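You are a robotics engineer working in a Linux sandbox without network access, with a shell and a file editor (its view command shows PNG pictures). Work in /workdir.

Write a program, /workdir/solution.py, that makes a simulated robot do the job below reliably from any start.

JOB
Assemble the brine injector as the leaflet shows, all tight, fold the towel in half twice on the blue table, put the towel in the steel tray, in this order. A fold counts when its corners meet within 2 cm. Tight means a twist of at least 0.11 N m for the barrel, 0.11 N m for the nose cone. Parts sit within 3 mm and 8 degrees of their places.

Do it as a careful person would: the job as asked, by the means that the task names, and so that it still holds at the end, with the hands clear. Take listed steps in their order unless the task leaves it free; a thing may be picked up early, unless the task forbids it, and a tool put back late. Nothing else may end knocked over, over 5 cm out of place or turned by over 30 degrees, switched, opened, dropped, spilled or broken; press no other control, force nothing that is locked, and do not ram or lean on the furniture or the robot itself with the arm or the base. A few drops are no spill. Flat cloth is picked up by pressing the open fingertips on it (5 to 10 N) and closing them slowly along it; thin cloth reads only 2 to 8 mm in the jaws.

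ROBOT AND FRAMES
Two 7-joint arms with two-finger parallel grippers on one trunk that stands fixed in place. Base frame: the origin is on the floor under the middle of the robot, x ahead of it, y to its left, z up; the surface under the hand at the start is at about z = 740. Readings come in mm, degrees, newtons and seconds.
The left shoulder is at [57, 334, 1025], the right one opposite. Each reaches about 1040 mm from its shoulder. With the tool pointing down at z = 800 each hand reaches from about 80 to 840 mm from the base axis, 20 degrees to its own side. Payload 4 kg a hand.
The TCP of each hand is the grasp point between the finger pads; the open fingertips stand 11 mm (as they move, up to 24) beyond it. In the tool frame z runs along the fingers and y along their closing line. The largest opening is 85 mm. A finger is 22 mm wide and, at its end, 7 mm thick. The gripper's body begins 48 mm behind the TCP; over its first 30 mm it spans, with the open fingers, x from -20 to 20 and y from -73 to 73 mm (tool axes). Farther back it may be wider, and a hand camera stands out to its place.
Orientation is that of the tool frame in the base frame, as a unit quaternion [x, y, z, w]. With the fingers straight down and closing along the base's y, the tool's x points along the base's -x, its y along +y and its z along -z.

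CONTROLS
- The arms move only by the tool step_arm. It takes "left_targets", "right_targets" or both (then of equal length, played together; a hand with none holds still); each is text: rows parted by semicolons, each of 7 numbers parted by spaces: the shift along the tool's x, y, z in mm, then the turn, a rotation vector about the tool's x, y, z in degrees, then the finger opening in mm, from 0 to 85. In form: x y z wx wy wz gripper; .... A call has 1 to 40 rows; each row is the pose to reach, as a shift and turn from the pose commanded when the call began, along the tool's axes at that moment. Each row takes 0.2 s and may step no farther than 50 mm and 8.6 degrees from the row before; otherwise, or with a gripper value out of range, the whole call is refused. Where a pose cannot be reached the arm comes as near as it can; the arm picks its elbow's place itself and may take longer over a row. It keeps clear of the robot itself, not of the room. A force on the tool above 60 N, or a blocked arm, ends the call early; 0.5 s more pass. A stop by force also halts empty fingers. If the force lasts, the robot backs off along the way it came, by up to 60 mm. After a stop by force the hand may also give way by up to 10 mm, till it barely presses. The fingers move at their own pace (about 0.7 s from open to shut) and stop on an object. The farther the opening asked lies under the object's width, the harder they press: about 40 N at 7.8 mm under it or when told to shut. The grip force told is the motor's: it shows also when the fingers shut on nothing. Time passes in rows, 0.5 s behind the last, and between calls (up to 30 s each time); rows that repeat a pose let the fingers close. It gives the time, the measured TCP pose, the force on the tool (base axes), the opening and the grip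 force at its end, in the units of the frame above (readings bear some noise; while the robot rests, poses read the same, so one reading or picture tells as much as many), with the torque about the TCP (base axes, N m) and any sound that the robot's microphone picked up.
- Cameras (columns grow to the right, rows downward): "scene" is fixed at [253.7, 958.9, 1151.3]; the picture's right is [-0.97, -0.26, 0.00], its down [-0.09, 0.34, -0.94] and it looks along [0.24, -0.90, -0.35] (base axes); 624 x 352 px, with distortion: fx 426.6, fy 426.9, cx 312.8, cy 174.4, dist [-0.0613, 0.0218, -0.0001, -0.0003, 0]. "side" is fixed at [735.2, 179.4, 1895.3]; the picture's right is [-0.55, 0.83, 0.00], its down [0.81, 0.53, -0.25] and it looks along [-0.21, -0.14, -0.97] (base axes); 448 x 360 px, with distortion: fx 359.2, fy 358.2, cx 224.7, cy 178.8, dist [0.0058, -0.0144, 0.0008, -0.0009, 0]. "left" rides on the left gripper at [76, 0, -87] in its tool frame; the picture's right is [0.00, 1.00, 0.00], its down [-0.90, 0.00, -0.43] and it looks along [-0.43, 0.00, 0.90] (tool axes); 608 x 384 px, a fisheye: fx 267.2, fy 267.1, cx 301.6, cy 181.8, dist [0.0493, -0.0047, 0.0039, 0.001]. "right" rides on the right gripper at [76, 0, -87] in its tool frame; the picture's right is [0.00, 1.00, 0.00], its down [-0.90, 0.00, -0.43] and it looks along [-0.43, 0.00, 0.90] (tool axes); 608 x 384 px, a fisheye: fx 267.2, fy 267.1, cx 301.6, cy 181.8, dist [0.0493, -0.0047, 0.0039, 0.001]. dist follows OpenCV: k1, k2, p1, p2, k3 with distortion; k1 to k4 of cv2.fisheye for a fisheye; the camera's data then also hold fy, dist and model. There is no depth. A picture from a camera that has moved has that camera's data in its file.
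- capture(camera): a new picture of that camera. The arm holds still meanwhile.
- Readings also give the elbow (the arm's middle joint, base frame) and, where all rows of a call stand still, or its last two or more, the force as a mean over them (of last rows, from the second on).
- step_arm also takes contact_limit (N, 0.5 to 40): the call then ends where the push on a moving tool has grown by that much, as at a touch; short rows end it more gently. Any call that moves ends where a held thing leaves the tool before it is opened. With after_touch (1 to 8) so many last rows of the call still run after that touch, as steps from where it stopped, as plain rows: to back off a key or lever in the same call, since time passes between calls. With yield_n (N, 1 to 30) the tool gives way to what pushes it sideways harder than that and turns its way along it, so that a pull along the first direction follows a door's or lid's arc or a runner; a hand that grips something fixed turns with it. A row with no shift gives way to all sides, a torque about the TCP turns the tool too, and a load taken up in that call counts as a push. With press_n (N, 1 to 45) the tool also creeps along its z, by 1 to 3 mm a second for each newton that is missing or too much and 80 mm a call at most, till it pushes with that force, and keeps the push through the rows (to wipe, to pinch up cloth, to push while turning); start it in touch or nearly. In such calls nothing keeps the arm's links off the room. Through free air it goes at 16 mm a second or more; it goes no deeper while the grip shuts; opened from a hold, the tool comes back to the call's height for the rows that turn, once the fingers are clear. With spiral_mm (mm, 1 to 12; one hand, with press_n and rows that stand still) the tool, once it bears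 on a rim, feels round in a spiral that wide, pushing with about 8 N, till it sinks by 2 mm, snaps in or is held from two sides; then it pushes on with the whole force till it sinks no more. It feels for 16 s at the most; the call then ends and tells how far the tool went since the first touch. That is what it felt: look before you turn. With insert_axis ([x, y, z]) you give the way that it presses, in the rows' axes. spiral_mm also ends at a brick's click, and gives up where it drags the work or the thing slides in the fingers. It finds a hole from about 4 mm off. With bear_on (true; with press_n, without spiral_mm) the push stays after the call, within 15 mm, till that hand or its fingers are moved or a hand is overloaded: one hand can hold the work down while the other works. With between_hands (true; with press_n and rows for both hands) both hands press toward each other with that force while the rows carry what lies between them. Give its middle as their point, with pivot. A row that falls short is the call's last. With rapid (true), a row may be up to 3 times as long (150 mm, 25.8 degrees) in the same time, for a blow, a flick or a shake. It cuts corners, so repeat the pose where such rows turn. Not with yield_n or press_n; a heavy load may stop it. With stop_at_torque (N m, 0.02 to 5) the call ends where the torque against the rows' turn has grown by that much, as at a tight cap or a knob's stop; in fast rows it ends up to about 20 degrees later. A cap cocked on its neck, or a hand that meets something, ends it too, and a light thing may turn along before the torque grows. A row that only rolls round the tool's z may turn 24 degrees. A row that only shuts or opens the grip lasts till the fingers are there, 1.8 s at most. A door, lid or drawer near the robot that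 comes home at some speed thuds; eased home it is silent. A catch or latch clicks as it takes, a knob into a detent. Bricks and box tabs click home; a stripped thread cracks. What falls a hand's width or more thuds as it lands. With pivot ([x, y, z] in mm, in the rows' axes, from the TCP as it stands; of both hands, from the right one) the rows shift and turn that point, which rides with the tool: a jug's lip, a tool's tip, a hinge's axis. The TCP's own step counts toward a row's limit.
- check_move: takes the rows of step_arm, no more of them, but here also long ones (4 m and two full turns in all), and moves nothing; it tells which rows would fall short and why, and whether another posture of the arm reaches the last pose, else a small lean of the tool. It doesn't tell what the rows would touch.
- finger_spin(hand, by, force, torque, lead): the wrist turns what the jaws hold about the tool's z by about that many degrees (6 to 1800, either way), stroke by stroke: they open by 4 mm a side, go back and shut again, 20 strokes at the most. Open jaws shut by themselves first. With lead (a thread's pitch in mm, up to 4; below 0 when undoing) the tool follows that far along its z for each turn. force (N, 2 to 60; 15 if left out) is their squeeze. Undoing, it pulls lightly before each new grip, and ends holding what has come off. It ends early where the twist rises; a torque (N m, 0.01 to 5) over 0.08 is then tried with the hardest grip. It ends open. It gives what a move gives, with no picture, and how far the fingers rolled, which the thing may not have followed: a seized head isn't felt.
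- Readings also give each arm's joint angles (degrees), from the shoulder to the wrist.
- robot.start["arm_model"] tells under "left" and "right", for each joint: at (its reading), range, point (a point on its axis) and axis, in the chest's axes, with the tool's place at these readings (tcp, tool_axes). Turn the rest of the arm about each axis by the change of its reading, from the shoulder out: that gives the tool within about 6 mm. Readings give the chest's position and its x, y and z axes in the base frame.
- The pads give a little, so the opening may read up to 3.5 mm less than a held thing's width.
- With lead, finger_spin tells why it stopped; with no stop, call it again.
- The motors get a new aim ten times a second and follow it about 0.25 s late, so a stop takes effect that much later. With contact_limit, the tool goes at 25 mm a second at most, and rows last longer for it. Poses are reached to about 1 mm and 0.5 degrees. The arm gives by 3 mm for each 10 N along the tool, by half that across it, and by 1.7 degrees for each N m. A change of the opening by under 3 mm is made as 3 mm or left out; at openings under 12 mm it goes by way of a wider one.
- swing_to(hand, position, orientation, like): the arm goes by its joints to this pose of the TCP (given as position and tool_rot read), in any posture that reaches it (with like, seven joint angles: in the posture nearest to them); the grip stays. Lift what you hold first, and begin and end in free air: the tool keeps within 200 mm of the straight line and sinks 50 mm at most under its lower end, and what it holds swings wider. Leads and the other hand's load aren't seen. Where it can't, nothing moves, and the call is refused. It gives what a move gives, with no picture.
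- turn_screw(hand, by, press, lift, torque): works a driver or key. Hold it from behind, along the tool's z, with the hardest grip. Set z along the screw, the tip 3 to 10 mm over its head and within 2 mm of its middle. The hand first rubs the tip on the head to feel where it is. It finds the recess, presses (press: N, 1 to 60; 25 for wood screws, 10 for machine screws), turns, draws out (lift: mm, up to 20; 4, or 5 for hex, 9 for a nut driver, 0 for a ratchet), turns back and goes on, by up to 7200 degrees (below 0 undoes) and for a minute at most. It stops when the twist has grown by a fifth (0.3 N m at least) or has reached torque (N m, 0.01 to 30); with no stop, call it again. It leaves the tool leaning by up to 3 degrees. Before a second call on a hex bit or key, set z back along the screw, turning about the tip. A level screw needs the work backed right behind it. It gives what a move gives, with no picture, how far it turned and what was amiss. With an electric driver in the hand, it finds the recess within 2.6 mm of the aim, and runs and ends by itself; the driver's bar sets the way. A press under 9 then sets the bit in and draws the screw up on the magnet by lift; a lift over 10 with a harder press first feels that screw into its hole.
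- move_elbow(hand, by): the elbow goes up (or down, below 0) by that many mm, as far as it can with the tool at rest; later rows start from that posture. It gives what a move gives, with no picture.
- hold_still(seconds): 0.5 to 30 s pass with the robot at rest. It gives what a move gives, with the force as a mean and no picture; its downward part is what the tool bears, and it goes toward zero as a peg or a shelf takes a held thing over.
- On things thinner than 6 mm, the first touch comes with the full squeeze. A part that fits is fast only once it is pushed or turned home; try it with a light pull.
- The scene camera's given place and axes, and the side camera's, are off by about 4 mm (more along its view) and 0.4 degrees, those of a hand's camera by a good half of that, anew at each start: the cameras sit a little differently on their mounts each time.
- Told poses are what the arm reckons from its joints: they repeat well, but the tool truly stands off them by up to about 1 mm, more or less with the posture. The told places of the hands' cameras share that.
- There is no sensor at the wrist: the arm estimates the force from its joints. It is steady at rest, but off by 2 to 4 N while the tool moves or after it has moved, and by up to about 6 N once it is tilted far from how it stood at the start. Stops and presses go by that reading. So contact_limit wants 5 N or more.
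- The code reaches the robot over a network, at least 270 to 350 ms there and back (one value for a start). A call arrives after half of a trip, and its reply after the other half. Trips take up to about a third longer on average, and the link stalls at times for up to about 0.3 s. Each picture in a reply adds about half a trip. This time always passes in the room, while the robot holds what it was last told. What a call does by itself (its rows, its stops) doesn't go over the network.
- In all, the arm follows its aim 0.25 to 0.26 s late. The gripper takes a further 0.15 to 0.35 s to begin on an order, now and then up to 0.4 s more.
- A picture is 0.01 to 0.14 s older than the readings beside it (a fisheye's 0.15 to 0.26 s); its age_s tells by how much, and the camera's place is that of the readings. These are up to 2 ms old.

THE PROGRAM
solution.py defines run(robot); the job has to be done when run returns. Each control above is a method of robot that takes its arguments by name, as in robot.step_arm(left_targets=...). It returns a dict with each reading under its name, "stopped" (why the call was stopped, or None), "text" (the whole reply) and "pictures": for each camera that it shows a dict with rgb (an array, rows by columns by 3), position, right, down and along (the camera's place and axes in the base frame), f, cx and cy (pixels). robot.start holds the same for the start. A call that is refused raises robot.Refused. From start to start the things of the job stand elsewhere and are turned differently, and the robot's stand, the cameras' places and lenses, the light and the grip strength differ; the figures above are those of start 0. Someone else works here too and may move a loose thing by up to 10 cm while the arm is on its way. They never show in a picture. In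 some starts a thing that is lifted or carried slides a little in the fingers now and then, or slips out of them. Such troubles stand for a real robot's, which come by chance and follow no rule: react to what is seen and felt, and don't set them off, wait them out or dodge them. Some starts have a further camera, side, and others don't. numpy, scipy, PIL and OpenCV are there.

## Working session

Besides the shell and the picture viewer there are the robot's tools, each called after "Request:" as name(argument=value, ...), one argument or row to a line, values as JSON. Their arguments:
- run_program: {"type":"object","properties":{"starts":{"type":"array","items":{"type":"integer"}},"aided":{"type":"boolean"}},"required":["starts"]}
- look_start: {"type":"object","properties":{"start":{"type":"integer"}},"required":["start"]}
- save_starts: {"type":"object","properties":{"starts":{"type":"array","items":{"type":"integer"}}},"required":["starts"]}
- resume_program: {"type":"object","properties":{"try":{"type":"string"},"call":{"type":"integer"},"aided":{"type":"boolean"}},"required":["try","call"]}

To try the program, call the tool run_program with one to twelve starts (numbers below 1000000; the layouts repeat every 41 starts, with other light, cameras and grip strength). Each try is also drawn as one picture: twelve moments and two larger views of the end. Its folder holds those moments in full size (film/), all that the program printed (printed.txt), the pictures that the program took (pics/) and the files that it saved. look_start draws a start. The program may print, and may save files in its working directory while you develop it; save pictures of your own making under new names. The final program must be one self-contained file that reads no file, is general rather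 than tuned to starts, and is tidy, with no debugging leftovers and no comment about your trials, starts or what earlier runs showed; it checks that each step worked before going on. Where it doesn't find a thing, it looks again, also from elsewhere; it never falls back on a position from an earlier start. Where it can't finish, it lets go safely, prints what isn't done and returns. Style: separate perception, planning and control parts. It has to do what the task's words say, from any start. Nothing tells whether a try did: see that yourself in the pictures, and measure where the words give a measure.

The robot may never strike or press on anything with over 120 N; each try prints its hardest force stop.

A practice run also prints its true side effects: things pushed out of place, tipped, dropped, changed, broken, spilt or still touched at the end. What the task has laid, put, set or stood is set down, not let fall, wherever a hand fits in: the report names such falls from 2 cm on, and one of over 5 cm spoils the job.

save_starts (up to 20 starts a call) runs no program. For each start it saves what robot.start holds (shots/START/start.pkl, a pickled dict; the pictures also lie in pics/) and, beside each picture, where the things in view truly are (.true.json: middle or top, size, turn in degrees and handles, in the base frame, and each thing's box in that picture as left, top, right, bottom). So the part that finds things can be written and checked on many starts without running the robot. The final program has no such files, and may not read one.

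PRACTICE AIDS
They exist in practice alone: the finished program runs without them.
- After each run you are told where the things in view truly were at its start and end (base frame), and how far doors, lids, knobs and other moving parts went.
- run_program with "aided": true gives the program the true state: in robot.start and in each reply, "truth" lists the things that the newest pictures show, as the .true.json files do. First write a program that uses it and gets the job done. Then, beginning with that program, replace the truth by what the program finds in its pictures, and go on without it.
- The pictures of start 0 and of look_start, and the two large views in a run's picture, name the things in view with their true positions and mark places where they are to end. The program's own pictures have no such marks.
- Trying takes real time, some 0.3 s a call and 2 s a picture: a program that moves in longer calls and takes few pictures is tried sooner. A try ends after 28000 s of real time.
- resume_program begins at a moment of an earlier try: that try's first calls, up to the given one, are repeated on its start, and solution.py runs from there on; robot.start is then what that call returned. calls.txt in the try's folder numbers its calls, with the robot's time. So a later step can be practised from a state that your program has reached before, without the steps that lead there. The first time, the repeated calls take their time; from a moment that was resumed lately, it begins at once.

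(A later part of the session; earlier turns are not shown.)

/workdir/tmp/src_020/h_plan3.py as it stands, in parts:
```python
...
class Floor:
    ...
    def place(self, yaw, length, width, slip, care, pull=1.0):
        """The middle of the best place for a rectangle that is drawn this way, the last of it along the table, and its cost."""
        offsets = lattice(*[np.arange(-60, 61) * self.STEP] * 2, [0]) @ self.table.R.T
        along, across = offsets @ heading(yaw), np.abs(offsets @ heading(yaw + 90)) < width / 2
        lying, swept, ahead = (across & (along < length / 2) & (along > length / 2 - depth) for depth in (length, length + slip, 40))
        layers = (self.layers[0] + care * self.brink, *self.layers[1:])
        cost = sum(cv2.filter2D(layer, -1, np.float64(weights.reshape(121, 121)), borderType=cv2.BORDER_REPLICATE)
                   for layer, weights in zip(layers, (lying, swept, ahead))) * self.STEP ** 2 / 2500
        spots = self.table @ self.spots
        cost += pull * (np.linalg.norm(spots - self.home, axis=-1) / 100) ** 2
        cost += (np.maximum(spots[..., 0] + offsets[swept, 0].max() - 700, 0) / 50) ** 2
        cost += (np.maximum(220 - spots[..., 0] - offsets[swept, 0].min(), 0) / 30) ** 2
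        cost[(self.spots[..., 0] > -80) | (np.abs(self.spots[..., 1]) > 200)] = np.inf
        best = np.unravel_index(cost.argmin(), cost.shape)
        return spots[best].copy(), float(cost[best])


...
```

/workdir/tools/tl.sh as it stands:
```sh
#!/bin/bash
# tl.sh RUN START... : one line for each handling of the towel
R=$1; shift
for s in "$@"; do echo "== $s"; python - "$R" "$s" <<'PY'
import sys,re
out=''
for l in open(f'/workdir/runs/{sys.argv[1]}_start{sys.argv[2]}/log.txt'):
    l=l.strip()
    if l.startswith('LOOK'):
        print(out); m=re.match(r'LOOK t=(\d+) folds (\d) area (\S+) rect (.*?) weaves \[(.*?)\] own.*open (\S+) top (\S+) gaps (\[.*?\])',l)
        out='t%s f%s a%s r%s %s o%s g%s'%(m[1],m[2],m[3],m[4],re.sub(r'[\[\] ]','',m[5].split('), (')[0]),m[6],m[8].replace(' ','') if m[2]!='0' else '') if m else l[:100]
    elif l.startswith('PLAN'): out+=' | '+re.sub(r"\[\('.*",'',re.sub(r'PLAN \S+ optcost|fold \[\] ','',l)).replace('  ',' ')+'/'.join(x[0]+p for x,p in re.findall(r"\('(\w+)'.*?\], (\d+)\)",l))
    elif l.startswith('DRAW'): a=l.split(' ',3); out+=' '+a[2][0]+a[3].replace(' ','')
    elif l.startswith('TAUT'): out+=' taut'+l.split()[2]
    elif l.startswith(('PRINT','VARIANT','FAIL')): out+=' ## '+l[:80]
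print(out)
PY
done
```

```bash
cd /workdir && grep -n "def align" -A8 src/a_geom.py; grep -n "def ends_agree" -A16 src/g_parts.py; grep -n "def recognise" -B32 -A25 src/g_parts.py | sed -n 1,75p; grep -E "^  #(9[0-9]|10[0-5]) " runs/020_start136/log.txt | grep " r " | cut -c1-220; grep REFUSED runs/020_start136/log.txt | sed -E 's/.*position.: \[([0-9]+)[^,]*, (-?[0-9]+)[^,]*, ([0-9]+).*\} /\1 \2 \3 /' | cut -c1-250 | sort | uniq -c | sort -rn | head; grep -c . runs/020_start136/log.txt
```

```text
64:def align(a, b):
65-    """The least rotation that takes direction a to direction b."""
66-    axis = np.cross(unit(a), unit(b))
67-    return np.eye(3) if norm(axis) < 1e-9 else turn(axis, angle_between(a, b))
68-
69-
70-def down(yaw=0.0, pitch=0.0):
71-    """Tool orientation: fingers down, the camera looking towards yaw; pitch swings the fingers that way."""
72-    return turn(Z, yaw) @ turn(Y, -pitch) @ np.diag([-1.0, 1.0, -1.0])
71:def ends_agree(part, body, view, hiding):
72-    """Above zero where a part with a blind hole shows a dark end and a full end where it should."""
73-    agreement = 0.0
74-    for end, side in ((0, -1), (body.shape.height, 1)):
75-        spots = body.pose @ (end * Z + 0.45 * part.bore * Lathe.CIRCLE[::6])
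76-        facing = side * body.axis @ unit(view.pose.p - spots[0])
77-        if part.bore and facing > 0.2 and not hidden(spots, view.pose.p, hiding).any():
78-            own = view.light[view.silhouette([body])]
79-            brightness = sample(view.light, view.project(spots[None])).mean() / np.percentile(own, 60) if len(own) else 0.7
80-            agreement += side * np.clip((brightness - max(0.8 - 0.8 * facing, 0.45)) / 0.15, -1, 1) * min(facing / 0.6, 1) ** 2
81-    return agreement
82-
83-
84-def upended(part, pose):
85-    return pose @ Pose(part.shape.height * Z, turn(Y, 180))
86-
87-
89-    """Fit a part's body to the views within its play; returns how well they then bear it out."""
90-    support = fit([Sighting(e.view, body, hiding=e.hiding, spacing=max(1.0, body.shape.extent / 22)) for e in evidence], reaches)
91-    return 0.4 * support + np.mean([0.6 * e.scores(body.pose.R, body.middle[None])[0]
92-                                    + 0.12 * ends_agree(e.part, body, e.view, e.hiding) for e in evidence])
93-
94-
95-def lies_of(part):
96-    """The ways in which a part may be turned where it rests, each with how unusual that is."""
97-    length = part.shape.extent
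98-    lies = []
99-    for tilt in (0, 25, 50, 75, 90, 105, 130, 155, 180)[:5 if part.either_way_up else 9]:
100-        if (part.wings and tilt not in (0, 90, 180)) or (length > 20 and part is not CONE and tilt in (25, 50, 130, 155)):
101-            continue
102-        step = 360 if tilt in (0, 180) and not part.wings else 12 if length > 20 and tilt in (0, 75, 90, 105, 180) else 30
103-        span = 180 if (part.wings and tilt != 90) or (part.either_way_up and tilt == 90) else 360
104-        lies += [(turn(Z, yaw) @ turn(Y, tilt), 0.03 * (tilt % 90 > 0) + 0.02 * (tilt > 110)) for yaw in range(0, span, step)]
105-    return lies
106-
107-
108-def level_under(point, things):
109-    """The height of what a thing at this point rests on."""
110-    tops = [things[name].pose.p[2] + things[name].shape.pieces[0].high[2] for name in ("board", "stand", "tray") if name in things
111-            and things[name].shape.pieces[0].distance(things[name].pose.inverse() @ vec(*point[:2], TABLE_Z + 2)) < 0]
112-    return max(tops, default=TABLE_Z)
113-
114-
115-def resting(part, middle, R, level):
116-    """The pose of a part turned as R, its middle over a point, its lowest point on a level."""
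117-    lowest = ((part.shape.vertices - part.shape.middle) @ R[2]).min()
118-    return Pose(vec(*middle[:2], level - lowest) - R @ part.shape.middle, R)
119-
120-
121:def recognise(part, views, spot, things, reach):
122-    """The part as it best fits the pictures within reach of a spot, and its score."""
123-    views = [view for view in views if sample(np.float32(view.open_to_view), view.project(spot[None, None]))[0, 0] > 0.5]
124-    views = sorted(views, key=lambda view: norm(view.pose.p - spot))[:3]
125-    if not views:
126-        return None, 0.0
127-    evidence = [Evidence(view, part, things) for view in views]
128-    props = [body for name, body in things.items() if name not in ("table top", "towel", "pegs", part.name)]
129-    offsets = lattice(*[spaced(-reach, reach, max(2, reach / 11))] * 2, (0, 11))
130-    guesses = []
131-    for R, oddness in lies_of(part):
132-        middles = resting(part, spot, R, TABLE_Z) @ part.shape.middle + offsets
133-        scores = np.mean([e.scores(R, middles) for e in evidence], axis=0) - oddness
134-        guesses.append((scores.max(), Pose(middles[scores.argmax()] - R @ part.shape.middle, R)))
135-    guesses.sort(key=lambda guess: -guess[0])
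136-
137-    def footing(body):
138-        """How far a body is from what bears it, and whether it leans with nothing under its upper half."""
139-        points = body.pose @ part.shape.samples(6)
140-        heights = np.min([thing.distance(points) for thing in props], axis=0)
141-        feet = (points[heights < max(heights.min(), 0) + 3] - body.middle) @ unit(body.axis * [1, 1, 0])
142-        return heights.min(), abs(wrap(angle_between(body.axis, Z), 90)) > 14 and not feet.min() - 1 < 0 < feet.max() + 1
143-
144-    def judged(pose, play):
145-        body = part.at(pose, play)
146-        score = match(evidence, body, (5, 3, 2, 1.5))
  #90 swing_to t=204.8 r [ 241.1 -332.3  857.1] F[-1.6  2.7  0.4] w85.2   q42  dq 1
  #91 swing_to t=208.2 r [ 427.7 -238.2  895.6] F[ 3.   2.7 -0.2] w85.2   q43  dq 3
  #93 step_arm t=211.8 r [388.5  82.9 860.6] F[ 2.6 -2.4 -1. ] w85.2  rows 10 q43  
    784 347 30 970 it found no way there; nothing moved
    113 370 58 910 it found no way there; nothing moved
2212
```

```bash
cd /workdir && tools/tl.sh 020 128 131 133 135 155 156 | sed -E 's/ T\[[0-9.,]*\]//g' | cut -c1-290
```

```text
== 128
 ## PRINT At the barrel: the thread of the barrel does not take ## PRINT assembled at 917
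t926 f0 a0.32 r200 180 0 (1,1,1,0.2,0.0,0.0,0.1 o0.3 g |  38.3 span -158 drop 305 lean 30 - front 67 way 0 r26/l0 taut307
t981 f0 a0.46 r212 240 0 (20,6,5,0.5,0.1,0.8,0.0) o0.47 g |  25.5 span 217 drop 321 lean 30 - front -49 way 0 r0/l14
t1026 f0 a0.62 r246 256 0 (15,4,6,0.6,0.0,0.3,0.3 o0.58 g |  29.1 span 141 drop 333 lean 30 - front 78 way 0 r26/l0 |  32.3 span 212 drop 277 lean 30 - front -101 way 180 l14/r14 F[0.0,2.4]
t1067 f0 a0.59 r246 249 0 (13,3,6,0.8,0.0,0.3,0.2 o0.57 g |  18.7 span 176 drop 321 lean 30 - front 74 way 0 r14/l0
t1112 f0 a0.79 r326 251 0 (41,7,6,0.9,0.1,0.8,0.8) o0.76 g |  12.6 span 212 drop 313 lean 0 - front -2 way 0 r0/l0
t1151 f0 a0.80 r328 254 0 (41,7,6,0.8,0.1,0.0,0.9) o0.77 g |  19.5 span 212 drop 313 lean 0 - front -1 way 0 r0/l0
t1193 f0 a0.80 r324 253 0 (39,7,6,0.9,0.2,0.9,0.9) o0.76 g |  23.1 span 216 drop 313 lean 0 - front -0 way 0 r0/l0
t1233 f0 a0.80 r329 254 0 (39,7,6,0.9,0.1,0.0,0.9) o0.78 g |  28.7 span 212 drop 313 lean 0 - front 0 way 0 r0/l0
t1274 f0 a0.81 r326 254 0 (42,7,6,0.9,0.0,0.9,0.9) o0.78 g |  33.3 span 216 drop 313 lean 0 - front 1 way 0 r0/l0
t1314 f0 a0.81 r331 254 0 (41,7,6,0.9,0.1,0.0,0.9) o0.78 g |  40.3 span 212 drop 313 lean 30 - front -2 way 0 r0/l0
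t1356 f0 a0.81 r326 254 0 (40,7,6,0.9,0.1,0.9,0.9) o0.77 g |  39.7 span -189 drop 305 lean 30 - front 1 way 0 r14/l0 taut178
t1404 f0 a0.80 r310 280 0 (32,7,7,1.0,0.2,0.9,0.0) o0.75 g |  6.4 span 248 drop 308 lean 30 - front -0 way 0 r0/l0
t1443 f0 a0.95 r327 298 0 (51,8,7,1.0,0.3,0.9,0.9) o0.9 g |  -23.2 fold [290. 175.] span 256 drop 159 lean 0 - front 179 way 180 l0/r14
t1480 f1 a0.54 r183 304 12 (20,3,7,0.0,0.9,0.3,0.4) o0.5 g[32,38,248,270,280,300] ## PRINT fold 1  seen True true 39 in 0.00 |  2.5 fold [175. 145.] span 139 drop 114 lean 30 - front 92 way 90 r14/l0 ## PRINT even True [[113.0, 110.0], [108.0, 108.0]]
t1528 f2 a0.27 r152 186 7 (9,3,3,0.0,0.5,0.4,0.4) o0.24 g[4,11,13,33,42,45] ## PRINT fold 2  seen True true 46 in 0.00 |  3.6 span 0 drop 64 lean 0 CARRY front 90 way 69 r0
t1568 f2 a0.19 r121 183 57 (4,3,2,0.0,0.0,0.0,0.0) o0.21 g[5,10,10,33,41,43] ## PRINT fold 2 stowed seen True true 43 in 1.00 ## PRINT all done at 1568
== 131
 ## PRINT At the barrel: the thread of the barrel does not take ## PRINT assembled at 997
t1004 f0 a0.32 r207 182 0 (2,1,2,0.0,0.0,0.2,0.0) o0.3 g |  32.3 span -152 drop 305 lean 30 - front 73 way 0 r14/l14 taut291
t1070 f0 a0.44 r237 254 0 (17,6,6,0.8,0.2,0.2,0.1) o0.42 g |  11.9 span 179 drop 321 lean 0 - front -47 way 0 r0/l0
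t1117 f0 a0.58 r265 227 0 (7,2,5,0.8,0.0,0.3,0.0 o0.55 g |  14.9 span 176 drop 321 lean 0 - front 83 way 0 r0/l14 |  18.9 span 176 drop 321 lean 0 - front 83 way 30 r0/l14 |  16.8 span 176 drop 321 lean 0 - front 83 way 60 r14/l26 |  30.4 span -217 drop 305 lean 0 - front 83 way 0 r0/l0 ##
t1177 f0 a0.58 r263 227 0 (7,2,5,0.8,0.0,0.3,0.0 o0.55 g |  16.5 span 176 drop 321 lean 0 - front 83 way 0 r0/l14
t1232 f0 a0.84 r318 263 0 (37,7,6,0.9,0.0,0.2,0.9) o0.79 g |  8.2 span 212 drop 313 lean 0 - front 0 way 0 r0/l0
t1278 f0 a0.95 r328 296 0 (52,8,7,1.0,0.5,0.9,0.9) o0.91 g |  -24.5 fold [290. 175.] span 254 drop 159 lean 30 - front 179 way 180 l0/r0
t1313 f1 a0.53 r180 299 6 (21,3,7,0.0,1.0,0.4,0.4) o0.51 g[2,3,293,293,295,295] ## PRINT fold 1  seen True true 3 in 0.00 |  0.5 fold [175. 145.] span 139 drop 114 lean 30 - front 90 way 90 r0/l14 ## PRINT even True [[111.0, 111.0], [109.0, 109.0]]
t1355 f2 a0.27 r154 182 8 (9,3,3,0.0,0.5,0.4,0.4) o0.26 g[3,3,4,12,13,14] ## PRINT fold 2  seen True true 14 in 0.00 |  0.3 span 0 drop 66 lean 0 CARRY front 90 way 107 r0
t1396 f2 a0.16 r103 181 inf (2,2,1,0.0,0.0,0.0,0.0) o0.19 g[3,3,3,19,21,22] ## PRINT fold 2 stowed seen True true 22 in 1.00 ## PRINT all done at 1396
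== 133
 ## PRINT At the winged cap: the hand got no hold of the winged cap ## PRINT At the winged cap: the hand got no hold of the winged cap ## PRINT At the barrel: the left hand lost what it held ## PRINT assembled at 1089
t1107 f0 a0.31 r188 108 0 (3,2,2,0.0,0.1,0.0,0.0) o0.29 g |  36.8 span -157 drop 305 lean 30 - front 41 way 0 r14/l0 taut295
t1167 f0 a0.48 r110 155 0 (21,6,5,0.4,0.0,0.6,0.1) o0.46 g |  22.0 span 227 drop 264 lean 0 - front -39 way 0 r0/l0
t1233 f0 a0.85 r267 332 0 (41,8,6,0.6,0.8,1.0,0.0) o0.86 g |  18.1 span 305 drop 247 lean 0 - front -0 way 0 r0/l0
t1275 f0 a0.94 r271 358 0 (41,8,6,0.8,0.8,1.0,0.0) o0.91 g |  17.9 span 178 drop 321 lean 0 - front 91 way 0 r0/l14 |  19.1 span 177 drop 321 lean 0 - front -90 way 0 r14/l0 |  23.7 span 309 drop 247 lean 30 SPREAD front -180 way 180 l14/r0
t1384 f0 a1.02 r298 356 0 (56,8,7,1.0,1.0,0.8,1.0) o0.98 g |  -24.5 fold [290. 175.] span 255 drop 159 lean 30 - front 90 way 90 r0/l14
t1433 f1 a0.54 r184 303 9 (21,3,7,1.0,0.0,0.4,0.4) o0.51 g[2,15,287,288,297,298] ## PRINT fold 1  seen True true 11 in 0.00 |  0.5 fold [175. 145.] span 139 drop 114 lean 30 - front 179 way 180 l0/r26 ## PRINT even True [[102.0, 98.0], [108.0, 108.0]]
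t1486 f2 a0.29 r158 188 18 (9,3,3,0.0,0.5,0.4,0.2) o0.27 g[4,18,19,20,22,24] ## PRINT fold 2  seen True true 23 in 0.00 |  1.2 span 0 drop 70 lean 0 CARRY front -179 way 110 r0
t1532 f2 a0.19 r121 186 50 (3,2,2,0.0,0.0,0.0,0.0) o0.21 g[3,7,8,20,21,29] ## PRINT fold 2 stowed seen True true 25 in 1.00 ## PRINT all done at 1532
== 135
 ## PRINT At the barrel: the thread of the barrel does not take ## PRINT assembled at 998
t1004 f0 a0.27 r198 161 0  o0.25 g |  36.3 span -141 drop 305 lean 30 - front 81 way 0 r26/l14 taut301
t1079 f0 a0.34 r212 204 0 (2,1,2,0.0,0.3,0.2,0.2 o0.33 g |  30.3 span -216 drop 305 lean 30 - front 2 way 0 r0/l0 |  31.0 span -214 drop 305 lean 30 - front 6 way 0 r0/l0 |  35.5 span -162 drop 305 lean 30 - front -70 way 0 r0/l0 |  35.7 span -148 drop 305 lean 0 - front -69 way 0 r14/l0 #
t1175 f0 a0.34 r213 199 0 (2,1,2,0.0,0.3,0.2,0.2 o0.33 g |  30.9 span -215 drop 305 lean 30 - front 2 way 0 r0/l0 taut309
t1230 f0 a0.51 r146 307 0 (19,7,4,0.4,0.1,0.8,0.0) o0.5 g |  19.5 span 223 drop 321 lean 30 - front -40 way 0 r0/l0 F[2.5,0.0]
t1269 f0 a0.54 r174 303 0 (24,7,4,0.4,0.1,0.9,0.1) o0.52 g |  11.6 span 266 drop 252 lean 0 - front -39 way 0 r14/l0 F[2.5,0.0]
t1301 f0 a0.55 r164 313 0 (26,8,5,0.5,0.2,1.0,0.1) o0.54 g |  6.3 span 305 drop 247 lean 30 SPREAD front 140 way 180 l0/r26
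t1351 f0 a0.92 r255 356 0 (44,8,7,0.8,1.0,0.3,1.0) o0.87 g |  7.2 span 305 drop 247 lean 30 SPREAD front 7 way 0 r0/l0
t1402 f0 a1.03 r294 359 0 (56,8,7,1.0,1.0,1.0,1.0) o0.98 g |  -24.5 fold [290. 175.] span 253 drop 159 lean 0 - front -91 way -90 l0/r0
t1443 f1 a0.54 r184 301 10 (21,3,7,0.0,1.0,0.3,0.4) o0.5 g[7,12,289,291,293,295] ## PRINT fold 1  seen True true 12 in 0.00 |  1.5 fold [175. 145.] span 139 drop 114 lean 30 - front 0 way 0 r0/l0 ## PRINT even True [[109.0, 109.0], [118.0, 113.0]]
t1507 f2 a0.28 r158 187 25 (9,3,3,0.0,0.5,0.1,0.4) o0.27 g[9,11,14,23,23,34] ## PRINT fold 2  seen False true 34 in 0.00 |  35.9 span -105 drop 305 lean 30 - front -59 way 0 r0/l14 taut121
t1558 f0 a0.81 r349 265 0 (32,8,5,0.8,0.4,1.0,0.0) o0.77 g |  12.1 span 305 drop 247 lean 30 SPREAD front 118 way 0 r14/l0 |  9.9 span 305 drop 247 lean 30 SPREAD front 118 way 180 l0/r26 |  14.2 span 176 drop 321 lean 30 - front 29 way 0 r14/l0
t1628 f0 a0.86 r329 266 0 (42,7,6,0.9,0.0,0.1,0.9) o0.82 g |  6.6 span 212 drop 313 lean 0 - front -1 way 0 r14/l14
t1669 f0 a0.95 r329 300 0 (46,7,7,1.0,0.1,0.9,0.8) o0.92 g |  -5.3 fold [290. 175.] span 256 drop 159 lean 30 - front -179 way 180 l0/r0
t1707 f1 a0.52 r179 302 26 (20,3,7,0.4,0.0,0.1,0.4) o0.5 g[12,35,284,290,293,298] ## PRINT fold 1  seen False true 35 in 0.00 |  25.2 span 248 drop 272 lean 0 - front -2 way 0 r14/l0
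t1756 f0 a0.53 r205 291 0 (12,6,2,0.4,0.0,0.0,0.8 o0.5 g |  16.5 span 176 drop 321 lean 0 - front 33 way 0 r0/l14
t1796 f0 a0.93 r327 297 0 (45,7,7,1.0,0.1,0.8,0.8) o0.89 g |  10.5 span 252 drop 308 lean 30 - front -3 way 0 r14/l0
t1833 f0 a0.94 r326 298 0 (50,8,7,1.0,0.2,0.9,0.9) o0.91 g |  -21.4 fold [290. 175.] span 255 drop 159 lean 30 - front 177 way -150 l0/r0
t1879 f1 a0.53 r179 307 18 (25,4,7,0.6,1.0,0.4,0.0) o0.51 g[11,18,279,290,295,306] ## PRINT fold 1  seen False true 18 in 0.00 |  7.8 span 252 drop 308 lean 30 - front -152 way -150 l0/r14
t1931 f0 a0.55 r209 300 0 (9,3,5,0.0,0.2,0.0,0.3 o0.51 g |  26.2 span -174 drop 305 lean 30 - front -14 way 0 r0/l0 taut285
t1987 f0 a0.60 r239 287 0 (22,5,7,1.0,0.2,0.6,0.2) o0.58 g |  1.8 span 248 drop 308 lean 0 - front 20 way 0 r0/l0
t2033 f0 a0.94 r325 299 0 (50,8,7,1.0,0.2,0.9,1.0) o0.9 g |  -21.6 fold [290. 175.] span 256 drop 159 lean 0 - front -180 way -90 l0/r0
t2084 f1 a0.51 r179 300 7 (21,3,7,1.0,0.0,0.4,0.4) o0.48 g[4,5,293,296,296,299] ## PRINT fold 1  seen True true 5 in 0.00 |  2.0 fold [175. 145.] span 139 drop 114 lean 30 - front -0 way 0 r0/l0 ## PRINT even True [[113.0, 108.0], [111.0, 111.0]]
t2129 f2 a0.27 r157 184 14 (9,3,3,0.5,0.0,0.0,0.4) o0.25 g[10,12,16,16,24,32] ## PRINT fold 2  seen True true 32 in 0.00 |  4.3 span 0 drop 69 lean 0 CARRY front 6 way 92 r0
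t2170 f2 a0.20 r131 184 31 (4,3,2,0.0,0.0,0.0,0.0) o0.21 g[5,6,9,12,13,15] ## PRINT fold 2 stowed seen True true 15 in 1.00 ## PRINT all done at 2170
== 155
 ## PRINT At the return spring: the left hand lost what it held ## PRINT At the wide nozzle: the hand got no hold of the wide nozzle ## PRINT At the wide nozzle: the hand got no hold of the wide nozzle ## PRINT assembled at 943
t949 f0 a0.30 r209 176 0 (2,2,1,0.2,0.0,0.0,0.0) o0.29 g |  33.1 span -172 drop 305 lean 0 - front 46 way 0 r14/l0 taut307
t1006 f0 a0.42 r125 205 0 (12,5,3,0.5,0.1,0.7,0.0) o0.4 g |  27.2 span -202 drop 305 lean 0 - front 50 way 0 r0/l0 |  26.4 span -188 drop 305 lean 0 - front 51 way 0 r0/l0 taut211
t1068 f0 a0.55 r296 183 0 (5,3,2,0.0,0.2,0.4,0.0 o0.51 g |  34.9 span -249 drop 305 lean 0 - front 67 way 0 r0/l0 taut303
t1117 f0 a0.32 r207 179 0 (4,2,3,0.0,0.2,0.0,0.1) o0.31 g |  31.9 span -206 drop 305 lean 0 - front -18 way 0 r0/l0 taut295
t1168 f0 a0.79 r266 304 0 (37,7,6,0.8,0.5,0.8,0.0) o0.74 g |  14.5 span 227 drop 264 lean 0 - front -5 way 0 r0/l0
t1213 f0 a0.84 r267 328 0 (34,7,6,0.8,0.0,0.9,0.0) o0.8 g |  10.8 span 268 drop 252 lean 0 - front -1 way 0 r0/l0
t1247 f0 a0.84 r269 318 0 (35,7,5,0.8,0.6,0.9,0.0) o0.79 g |  17.5 span 267 drop 252 lean 0 - front -0 way 0 r0/l0
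t1286 f0 a0.85 r269 327 0 (36,8,6,0.8,0.2,1.0,0.0) o0.81 g |  22.3 span 305 drop 247 lean 30 SPREAD front 178 way 180 l0/r0
t1333 f0 a0.88 r283 317 0 (41,6,7,0.5,0.0,0.6,0.8) o0.84 g |  31.0 span -245 drop 305 lean 0 - front 87 way 0 r0/l0 taut249
t1388 f0 a0.96 r327 299 0 (48,7,7,1.0,0.0,0.8,0.9) o0.92 g |  -8.6 fold [290. 175.] span 256 drop 159 lean 30 - front -179 way 180 l0/r0
t1420 f1 a0.53 r182 301 6 (21,3,7,0.0,1.0,0.4,0.4) o0.51 g[7,11,288,290,292,294] ## PRINT fold 1  seen True true 6 in 0.00 |  2.1 fold [175. 145.] span 139 drop 114 lean 30 - front 90 way 90 r0/l14 ## PRINT even True [[112.0, 112.0], [112.0, 112.0]]
t1465 f2 a0.27 r155 183 11 (9,3,3,0.0,0.2,0.4,0.3) o0.26 g[5,12,12,17,18,24] ## PRINT fold 2  seen True true 21 in 0.00 |  4.1 span 0 drop 67 lean 0 CARRY front 90 way 82 r0
t1505 f2 a0.20 r124 178 51 (4,2,3,0.0,0.0,0.0,0.0 o0.23 g[10,12,14,19,27,28] ## PRINT fold 2 stowed seen True true 26 in 1.00 ## PRINT all done at 1505
== 156
 ## PRINT At the needle guard: the needle guard does not go on ## PRINT At the needle guard: the needle guard does not go on ## PRINT assembled at 1088
t1094 f0 a0.30 r189 184 0 (1,1,1,0.2,0.0,0.0,0.1) o0.28 g |  32.8 span -150 drop 305 lean 30 - front -132 way 180 l14/r0 taut285
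t1147 f0 a0.36 r213 138 0 (12,3,6,0.0,0.9,0.1,0.4) o0.39 g |  6.2 span 212 drop 313 lean 30 - front -142 way 180 l0/r0
t1195 f0 a0.86 r305 293 0 (46,7,7,0.5,1.0,0.8,0.8) o0.82 g |  9.0 span 248 drop 308 lean 0 SPREAD front -5 way 0 r0/l0
t1249 f0 a0.90 r310 298 0 (45,7,7,1.0,0.3,0.8,0.8) o0.87 g |  -1.0 fold [290. 175.] span 255 drop 159 lean 0 - front 180 way 180 l0/r0
t1281 f1 a0.53 r182 301 8 (21,3,7,0.0,1.0,0.4,0.4) o0.51 g[3,4,295,296,296,297] ## PRINT fold 1  seen True true 3 in 0.00 |  0.5 fold [175. 145.] span 139 drop 114 lean 30 - front 90 way 90 l14/r0 ## PRINT even True [[116.0, 114.0], [115.0, 113.0]]
t1341 f2 a0.26 r149 184 6 (9,3,3,0.0,0.4,0.4,0.4) o0.25 g[5,7,10,11,15,19] ## PRINT fold 2  seen True true 19 in 0.00 |  0.1 span 0 drop 61 lean 0 CARRY front 88 way 92 r0
t1385 f2 a0.21 r143 178 12 (7,3,3,0.0,0.0,0.0,0.0) o0.24 g[5,8,11,11,12,13] ## PRINT fold 2 stowed seen True true 12 in 1.00 ## PRINT all done at 1385
```

```bash
cd /workdir; cat tmp/f2.py | head -30; python tmp/f2.py 020 128 131 133 135 155 156 141 | cut -c1-220; grep -h "CY lifted\|PRINT even\|CY variant" runs/020_start{131,133,135,155,156,141}/log.txt | sed 's/np.float64//g' | cut -c1-170; python tmp/f2b.py 2>&1 | grep ^020 | cut -c1-170
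```

```text
import sys,re,ast,numpy as np
np.set_printoptions(precision=0,suppress=True,linewidth=200)
R=sys.argv[1]
for s in sys.argv[2:]:
    L=open(f'runs/{R}_start{s}/log.txt').read().split('\n'); plan=None; prev=None
    for l in L:
        if l.startswith('PLAN'): plan=l; before=prev
        if l.startswith('LOOK'):
            m=re.match(r'LOOK t=(\d+) folds (\d) area (\S+) rect (.*?) weaves.* own (\[\[.*?\]\])',l); c=np.array(ast.literal_eval(m[5]),float); prev=c
            if m[2]=='0': continue
            way=float(re.search(r'way (\S+)',plan)[1]); front=float(re.search(r'front (\S+)',plan)[1]); lean=re.search(r'lean (\S+)',plan)[1]
            nips=np.array(ast.literal_eval(plan.split('nips ')[1]))
            def fr(a,P,o): a=np.radians(a); return np.c_[(P[:,:2]-o)@[np.cos(a),np.sin(a)],(P[:,:2]-o)@[-np.sin(a),np.cos(a)],P[:,2]]
            b=fr(front,before,nips.mean(0)); a=fr(way,c,c[:,:2].mean(0))
            kind='stow' if 'CARRY' in plan else 'fold'+m[2]
            if kind=='fold1' and len(sys.argv)>5: continue
            print(s,m[1],kind,'lean',lean,'way',way,'rect',m[4],'| before',' '.join('%4d,%4d,%2d '%tuple(x) for x in b),'| after',' '.join('%3d,%3d,%2d '%tuple(x) for x in a))
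128 1528 fold2 lean 30 way 90.0 rect 152 186 7 | before  150, -83, 1   119, -60, 4  -149, -87, 1  -128, -63, 1  | after  -7, -9, 4   24, 18, 2  -11, -9, 5   -4,  1, 3 
128 1568 stow lean 0 way 69.0 rect 121 183 57 | before  -98, -89, 4   -66, -61, 2  -102, -89, 5   -95, -78, 3  | after  -5,-10, 5   20, 20, 7  -10, -9, 5   -5,  0, 7 
131 1355 fold2 lean 30 way 90.0 rect 154 182 8 | before  145, -83, 3   145, -86, 1  -150, -85, 1  -148, -86, 2  | after   9,  0, 2   -2,  2, 1   -4, -1, 2   -3,  0, 4 
131 1396 stow lean 0 way 107.0 rect 103 181 inf | before  -88, -88, 2  -100, -85, 1  -102, -89, 2  -101, -87, 4  | after  15, -3, 6   -3,  1, 5   -6,  0, 6   -5,  1, 8 
133 1486 fold2 lean 30 way 180.0 rect 158 188 18 | before -152,  83, 1  -142,  79,12   144,  87, 3   144,  88, 1  | after  -9,  0, 2    3, -8,16   11,  9, 1   -5, -1, 1 
133 1532 stow lean 0 way 110.0 rect 121 186 50 | before -109,  87, 2   -96,  79,16   -88,  96, 1  -105,  86, 1  | after   0,  3, 8    3,-14,20   -3,  9, 5   -1,  1, 7 
135 1507 fold2 lean 30 way 0.0 rect 158 187 25 | before  143,  85, 7   141,  81, 1  -151,  74, 1  -147,  85, 4  | after  11,  8, 1    4,  0, 2  -14,-13, 2   -1,  5, 7 
135 2129 fold2 lean 30 way 0.0 rect 157 184 14 | before -148,  82, 2  -145,  79, 1   150,  79, 1   147,  83, 1  | after   0,  4, 1   -2, -7, 5  -12, -6, 3   14, 10, 6 
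135 2170 stow lean 0 way 92.0 rect 131 184 31 | before  -96,  86, 1   -99,  74, 5  -109,  76, 3   -80,  90, 6  | after   2,  5,10    5, -3,11   -9,  0, 9    2,  0, 8 
155 1465 fold2 lean 30 way 90.0 rect 155 183 11 | before -144, -87, 1  -146, -82,11   143, -81, 7   147, -86, 4  | after  -3, -4, 3   -7,  2,13   13,  1, 1   -3,  0, 1 
155 1505 stow lean 0 way 82.0 rect 124 178 51 | before -100, -89, 3  -104, -82,13   -83, -83, 1  -100, -84, 1  | after  -2,-10, 6   -8, 13,16   11, -3, 5    0,  0, 5 
156 1341 fold2 lean 30 way 90.0 rect 149 184 6 | before -148, -84, 5  -147, -87, 6   148, -88, 5   147, -87, 1  | after  -6,  5, 8   -2,  1, 8    9, -5, 1    0, -1, 1 
156 1385 stow lean 0 way 92.0 rect 143 178 12 | before -100, -82, 8   -96, -85, 8   -84, -93, 1   -94, -88, 1  | after  -5,  1,13    6,  2,14    1, -2, 5   -3, -2, 6 
141 1616 fold2 lean 0 way 60.0 rect 161 186 24 | before  149, -85, 2   140, -81, 2  -154, -83, 7  -143, -88, 9  | after  11, -6, 2    2,  2, 1  -15,  5, 4    2, -1,16 
CY variant (72, 10, 0.0, False, 20, 3, 4, 0.0) [('right', (1, 0)), ('left', (-1, 14))]
CY lifted True [4.0, 3.6] [[106, -86, 3], [107, -89, 1], [-112, -85, 1], [-110, -86, 2]]
PRINT even True [[111.0, 111.0], [109.0, 109.0]]
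CY variant (72, 10, 0.0, False, 20, 3, 4, 0.0) [('left', (-1, 0)), ('right', (-1, 26))]
CY lifted True [3.6, 4.0] [[-106, 89, 1], [-97, 83, 13], [93, 100, 2], [102, 93, 1]]
PRINT even True [[102.0, 98.0], [108.0, 108.0]]
CY variant (72, 10, 0.0, False, 20, 3, 4, 0.0) [('right', (1, 0)), ('left', (-1, 0))]
CY lifted True [4.0, 4.4] [[104, 86, 7], [105, 82, 1], [-119, 73, 1], [-111, 82, 4]]
PRINT even True [[109.0, 109.0], [118.0, 113.0]]
CY variant (72, 10, 0.0, False, 20, 3, 4, 0.0) [('right', (1, 0)), ('left', (-1, 0))]
CY lifted True [4.0, 5.5] [[-108, 76, 2], [-105, 73, 1], [117, 73, 1], [107, 80, 1]]
PRINT even True [[113.0, 108.0], [111.0, 111.0]]
CY variant (72, 10, 0.0, False, 20, 3, 4, 0.0) [('right', (1, 0)), ('left', (-1, 14))]
CY lifted True [4.4, 3.2] [[-108, -90, 1], [-108, -85, 10], [104, -81, 7], [109, -86, 4]]
PRINT even True [[112.0, 112.0], [112.0, 112.0]]
CY variant (72, 10, 0.0, False, 20, 3, 4, 0.0) [('left', (1, 14)), ('right', (-1, 0))]
CY lifted True [5.2, 3.6] [[-107, -90, 5], [-104, -92, 6], [111, -88, 3], [110, -86, 1]]
PRINT even True [[116.0, 114.0], [115.0, 113.0]]
CY variant (72, 10, 0.0, False, 20, 3, 4, 0.0) [('right', (1, 0)), ('left', (-1, 14))]
CY lifted True [4.0, 4.0] [[105, -93, 7], [101, -90, 5], [-127, -75, 6], [-112, -81, 11]]
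PRINT even True [[115.0, 113.0], [121.0, 112.0]]
CY variant (72, 10, 0.0, False, 20, 3, 4, 0.0) [('left', (1, 26)), ('right', (1, 0))]
CY lifted False [4.0, 3.6] [[94, -101, 1], [99, -95, 1], [-119, -81, 1], [-68, -53, 20]]
PRINT even False [[102.0, 102.0], [123.0, 120.0]]
CY variant (72, 10, 0.0, False, 20, 3, 4, 0.0) [('right', (-1, 0)), ('left', (-1, 14))]
CY lifted False [4.0, 3.6] [[-93, 95, 2], [-97, 89, 1], [118, 84, 1], [68, 53, 21]]
PRINT even False [[123.0, 120.0], [98.0, 98.0]]
020:128  true 46 est 7 deep 152 wide 186 span 6 dp [2. 0.] unc [-0. -2.] [  1. -22.] | corners 35,-28,2 6,-11,3 3,0,4 0,0,5
020:128 stow true 43 est 58 deep 120 wide 183 span 3 dp [-29. -29.] unc [-0.  3.] [ -3. -20.] | corners 5,0,5 0,0,5 29,-32,7 5,-9,7
020:131  true 14 est 8 deep 154 wide 182 span 4 dp [3. 3.] unc [ 2. -1.] [  0. -18.] | corners 3,-3,1 15,0,2 1,0,2 2,-1,4
020:131 stow true 22 est inf deep 103 wide 182 span -1 dp [-45. -46.] unc [-1. -0.] [  1. -59.] | corners 2,0,5 20,4,6 -1,1,6 0,0,8
020:133  true 23 est 18 deep 158 wide 188 span 11 dp [7. 8.] unc [ 3. -6.] [ 3. 22.] | corners 1,-6,1 18,2,1 -2,-5,2 10,-14,16
020:133 stow true 25 est 52 deep 120 wide 186 span 9 dp [-26. -29.] unc [  1. -15.] [12. 55.] | corners 1,0,5 2,-8,7 5,-6,8 6,-24,20
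020:135  true 34 est 25 deep 158 wide 187 span 7 dp [12.  8.] unc [14. -3.] [ 1. 21.] | corners 23,0,1 16,-8,2 -3,-20,2 10,-2,7
020:135  true 32 est 14 deep 157 wide 184 span 6 dp [6. 2.] unc [13. -1.] [ 3. 20.] | corners 9,-3,1 -3,-12,3 6,-14,5 24,1,6
020:135 stow true 15 est 32 deep 130 wide 183 span 1 dp [-24. -16.] unc [12.  1.] [ 9. 25.] | corners 10,-7,8 0,-5,9 11,-1,10 13,-10,11
020:141  true 29 est 24 deep 161 wide 186 span 7 dp [11.  8.] unc [13. -3.] [  2. -20.] | corners 15,-4,1 25,3,2 -2,-6,4 15,0,16
020:155  true 21 est 11 deep 155 wide 183 span 5 dp [4. 5.] unc [ 0. -8.] [  1. -16.] | corners 4,-4,1 21,-5,1 4,0,3 0,-6,13
020:155 stow true 26 est 49 deep 124 wide 179 span 1 dp [-25. -26.] unc [-10. -23.] [14.  3.] | corners 0,-11,5 11,-8,5 -1,-1,6 -9,-25,16
020:156  true 19 est 6 deep 149 wide 184 span 4 dp [-1. -1.] unc [ 3. -5.] [  2. -19.] | corners 3,0,1 14,3,1 2,-3,8 -1,-6,8
020:156 stow true 12 est 11 deep 144 wide 178 span -3 dp [-9. -6.] unc [11.  1.] [ 10. -25.] | corners 5,5,5 0,5,6 -1,1,13 10,0,14
```

```bash
cd /workdir && cat tmp/tv5.py; ls runs/020_start131/*inspect* | tail -4; ls runs/020_start155/*inspect* | tail -3; ls runs/020_start156/*inspect* | tail -3; ls runs/020_start135/*inspect* | tail -3;  ls runs/020_start133/*inspect* | tail -3; ls runs/020_start128/*inspect* | tail -4
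```

```text
import sys; sys.path.insert(0,'tools')
from common import *
import re,ast
ims=[]; size=int(os.environ.get('S',390)); cols=int(os.environ.get('C',4)); half=int(os.environ.get('H',215))
for a in sys.argv[1:]:
    run,s,n=a.split(':'); looks=[]; last=None
    for l in open('/workdir/runs/%03d_start%s/log.txt'%(int(run),s)):
        m=re.search(r'(v\d+_\w+_inspect\d.pkl)',l)
        if m: last=m[1]
        if l.startswith('LOOK'): looks.append([last,[],'',re.search(r't=\d+',l)[0]])
        if l.startswith('PLAN'): looks[-1][1]=ast.literal_eval(l.split('nips ')[1].strip()); looks[-1][2]=re.search(r'way \S+',l)[0]
        if l.startswith('DRAW 2'): looks[-1][2]+=l.strip()[6:]
    for f,nips,txt,tt in (looks if n=='*' else [looks[int(i)] for i in n.split(',')]):
        v=loadv('/workdir/runs/%03d_start%s/'%(int(run),s)+f); t=v.truth['towel']; c=np.array(t['centre']); k=size/(2*half)
        im=np.ascontiguousarray(gam(rectify(v,vec(c[0]+half,c[1]+half,742),-Y,-X,2*half,2*half,k),0.9)[:size,:size,::-1])
        q=lambda p:(int((c[1]+half-p[1])*k),int((c[0]+half-p[0])*k))
        for i,p in enumerate(t['own_corners']):
            pp=v.on_level(v.project(np.array(p,float)),742); cv2.circle(im,q(pp),4,(0,0,0),1); cv2.putText(im,'%s%d'%('ABCD'[i],p[2]-740),(q(pp)[0]+5,q(pp)[1]-4),0,0.45,(0,0,0))
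        for p,col in zip(nips,((0,160,0),(255,0,0))): cv2.circle(im,q(p),int(21*k),col,2); cv2.circle(im,q(p),2,col,-1)
        ims.append(label(label(im,'%s:%s %s'%(run,s,tt)),txt,size-5))
sheet(ims,cols)
runs/020_start131/v084_right_inspect0.pkl
runs/020_start131/v086_right_inspect1.pkl
runs/020_start131/v090_right_inspect2.pkl
runs/020_start131/v093_right_inspect2.pkl
runs/020_start155/v102_right_inspect1.pkl
runs/020_start155/v106_right_inspect2.pkl
runs/020_start155/v109_right_inspect2.pkl
runs/020_start156/v092_right_inspect1.pkl
runs/020_start156/v096_right_inspect2.pkl
runs/020_start156/v099_right_inspect2.pkl
runs/020_start135/v119_right_inspect1.pkl
runs/020_start135/v123_right_inspect2.pkl
runs/020_start135/v126_right_inspect2.pkl
runs/020_start133/v096_right_inspect1.pkl
runs/020_start133/v100_right_inspect2.pkl
runs/020_start133/v103_right_inspect2.pkl
runs/020_start128/v098_right_inspect0.pkl
runs/020_start128/v100_right_inspect1.pkl
runs/020_start128/v104_right_inspect2.pkl
runs/020_start128/v107_right_inspect2.pkl
```

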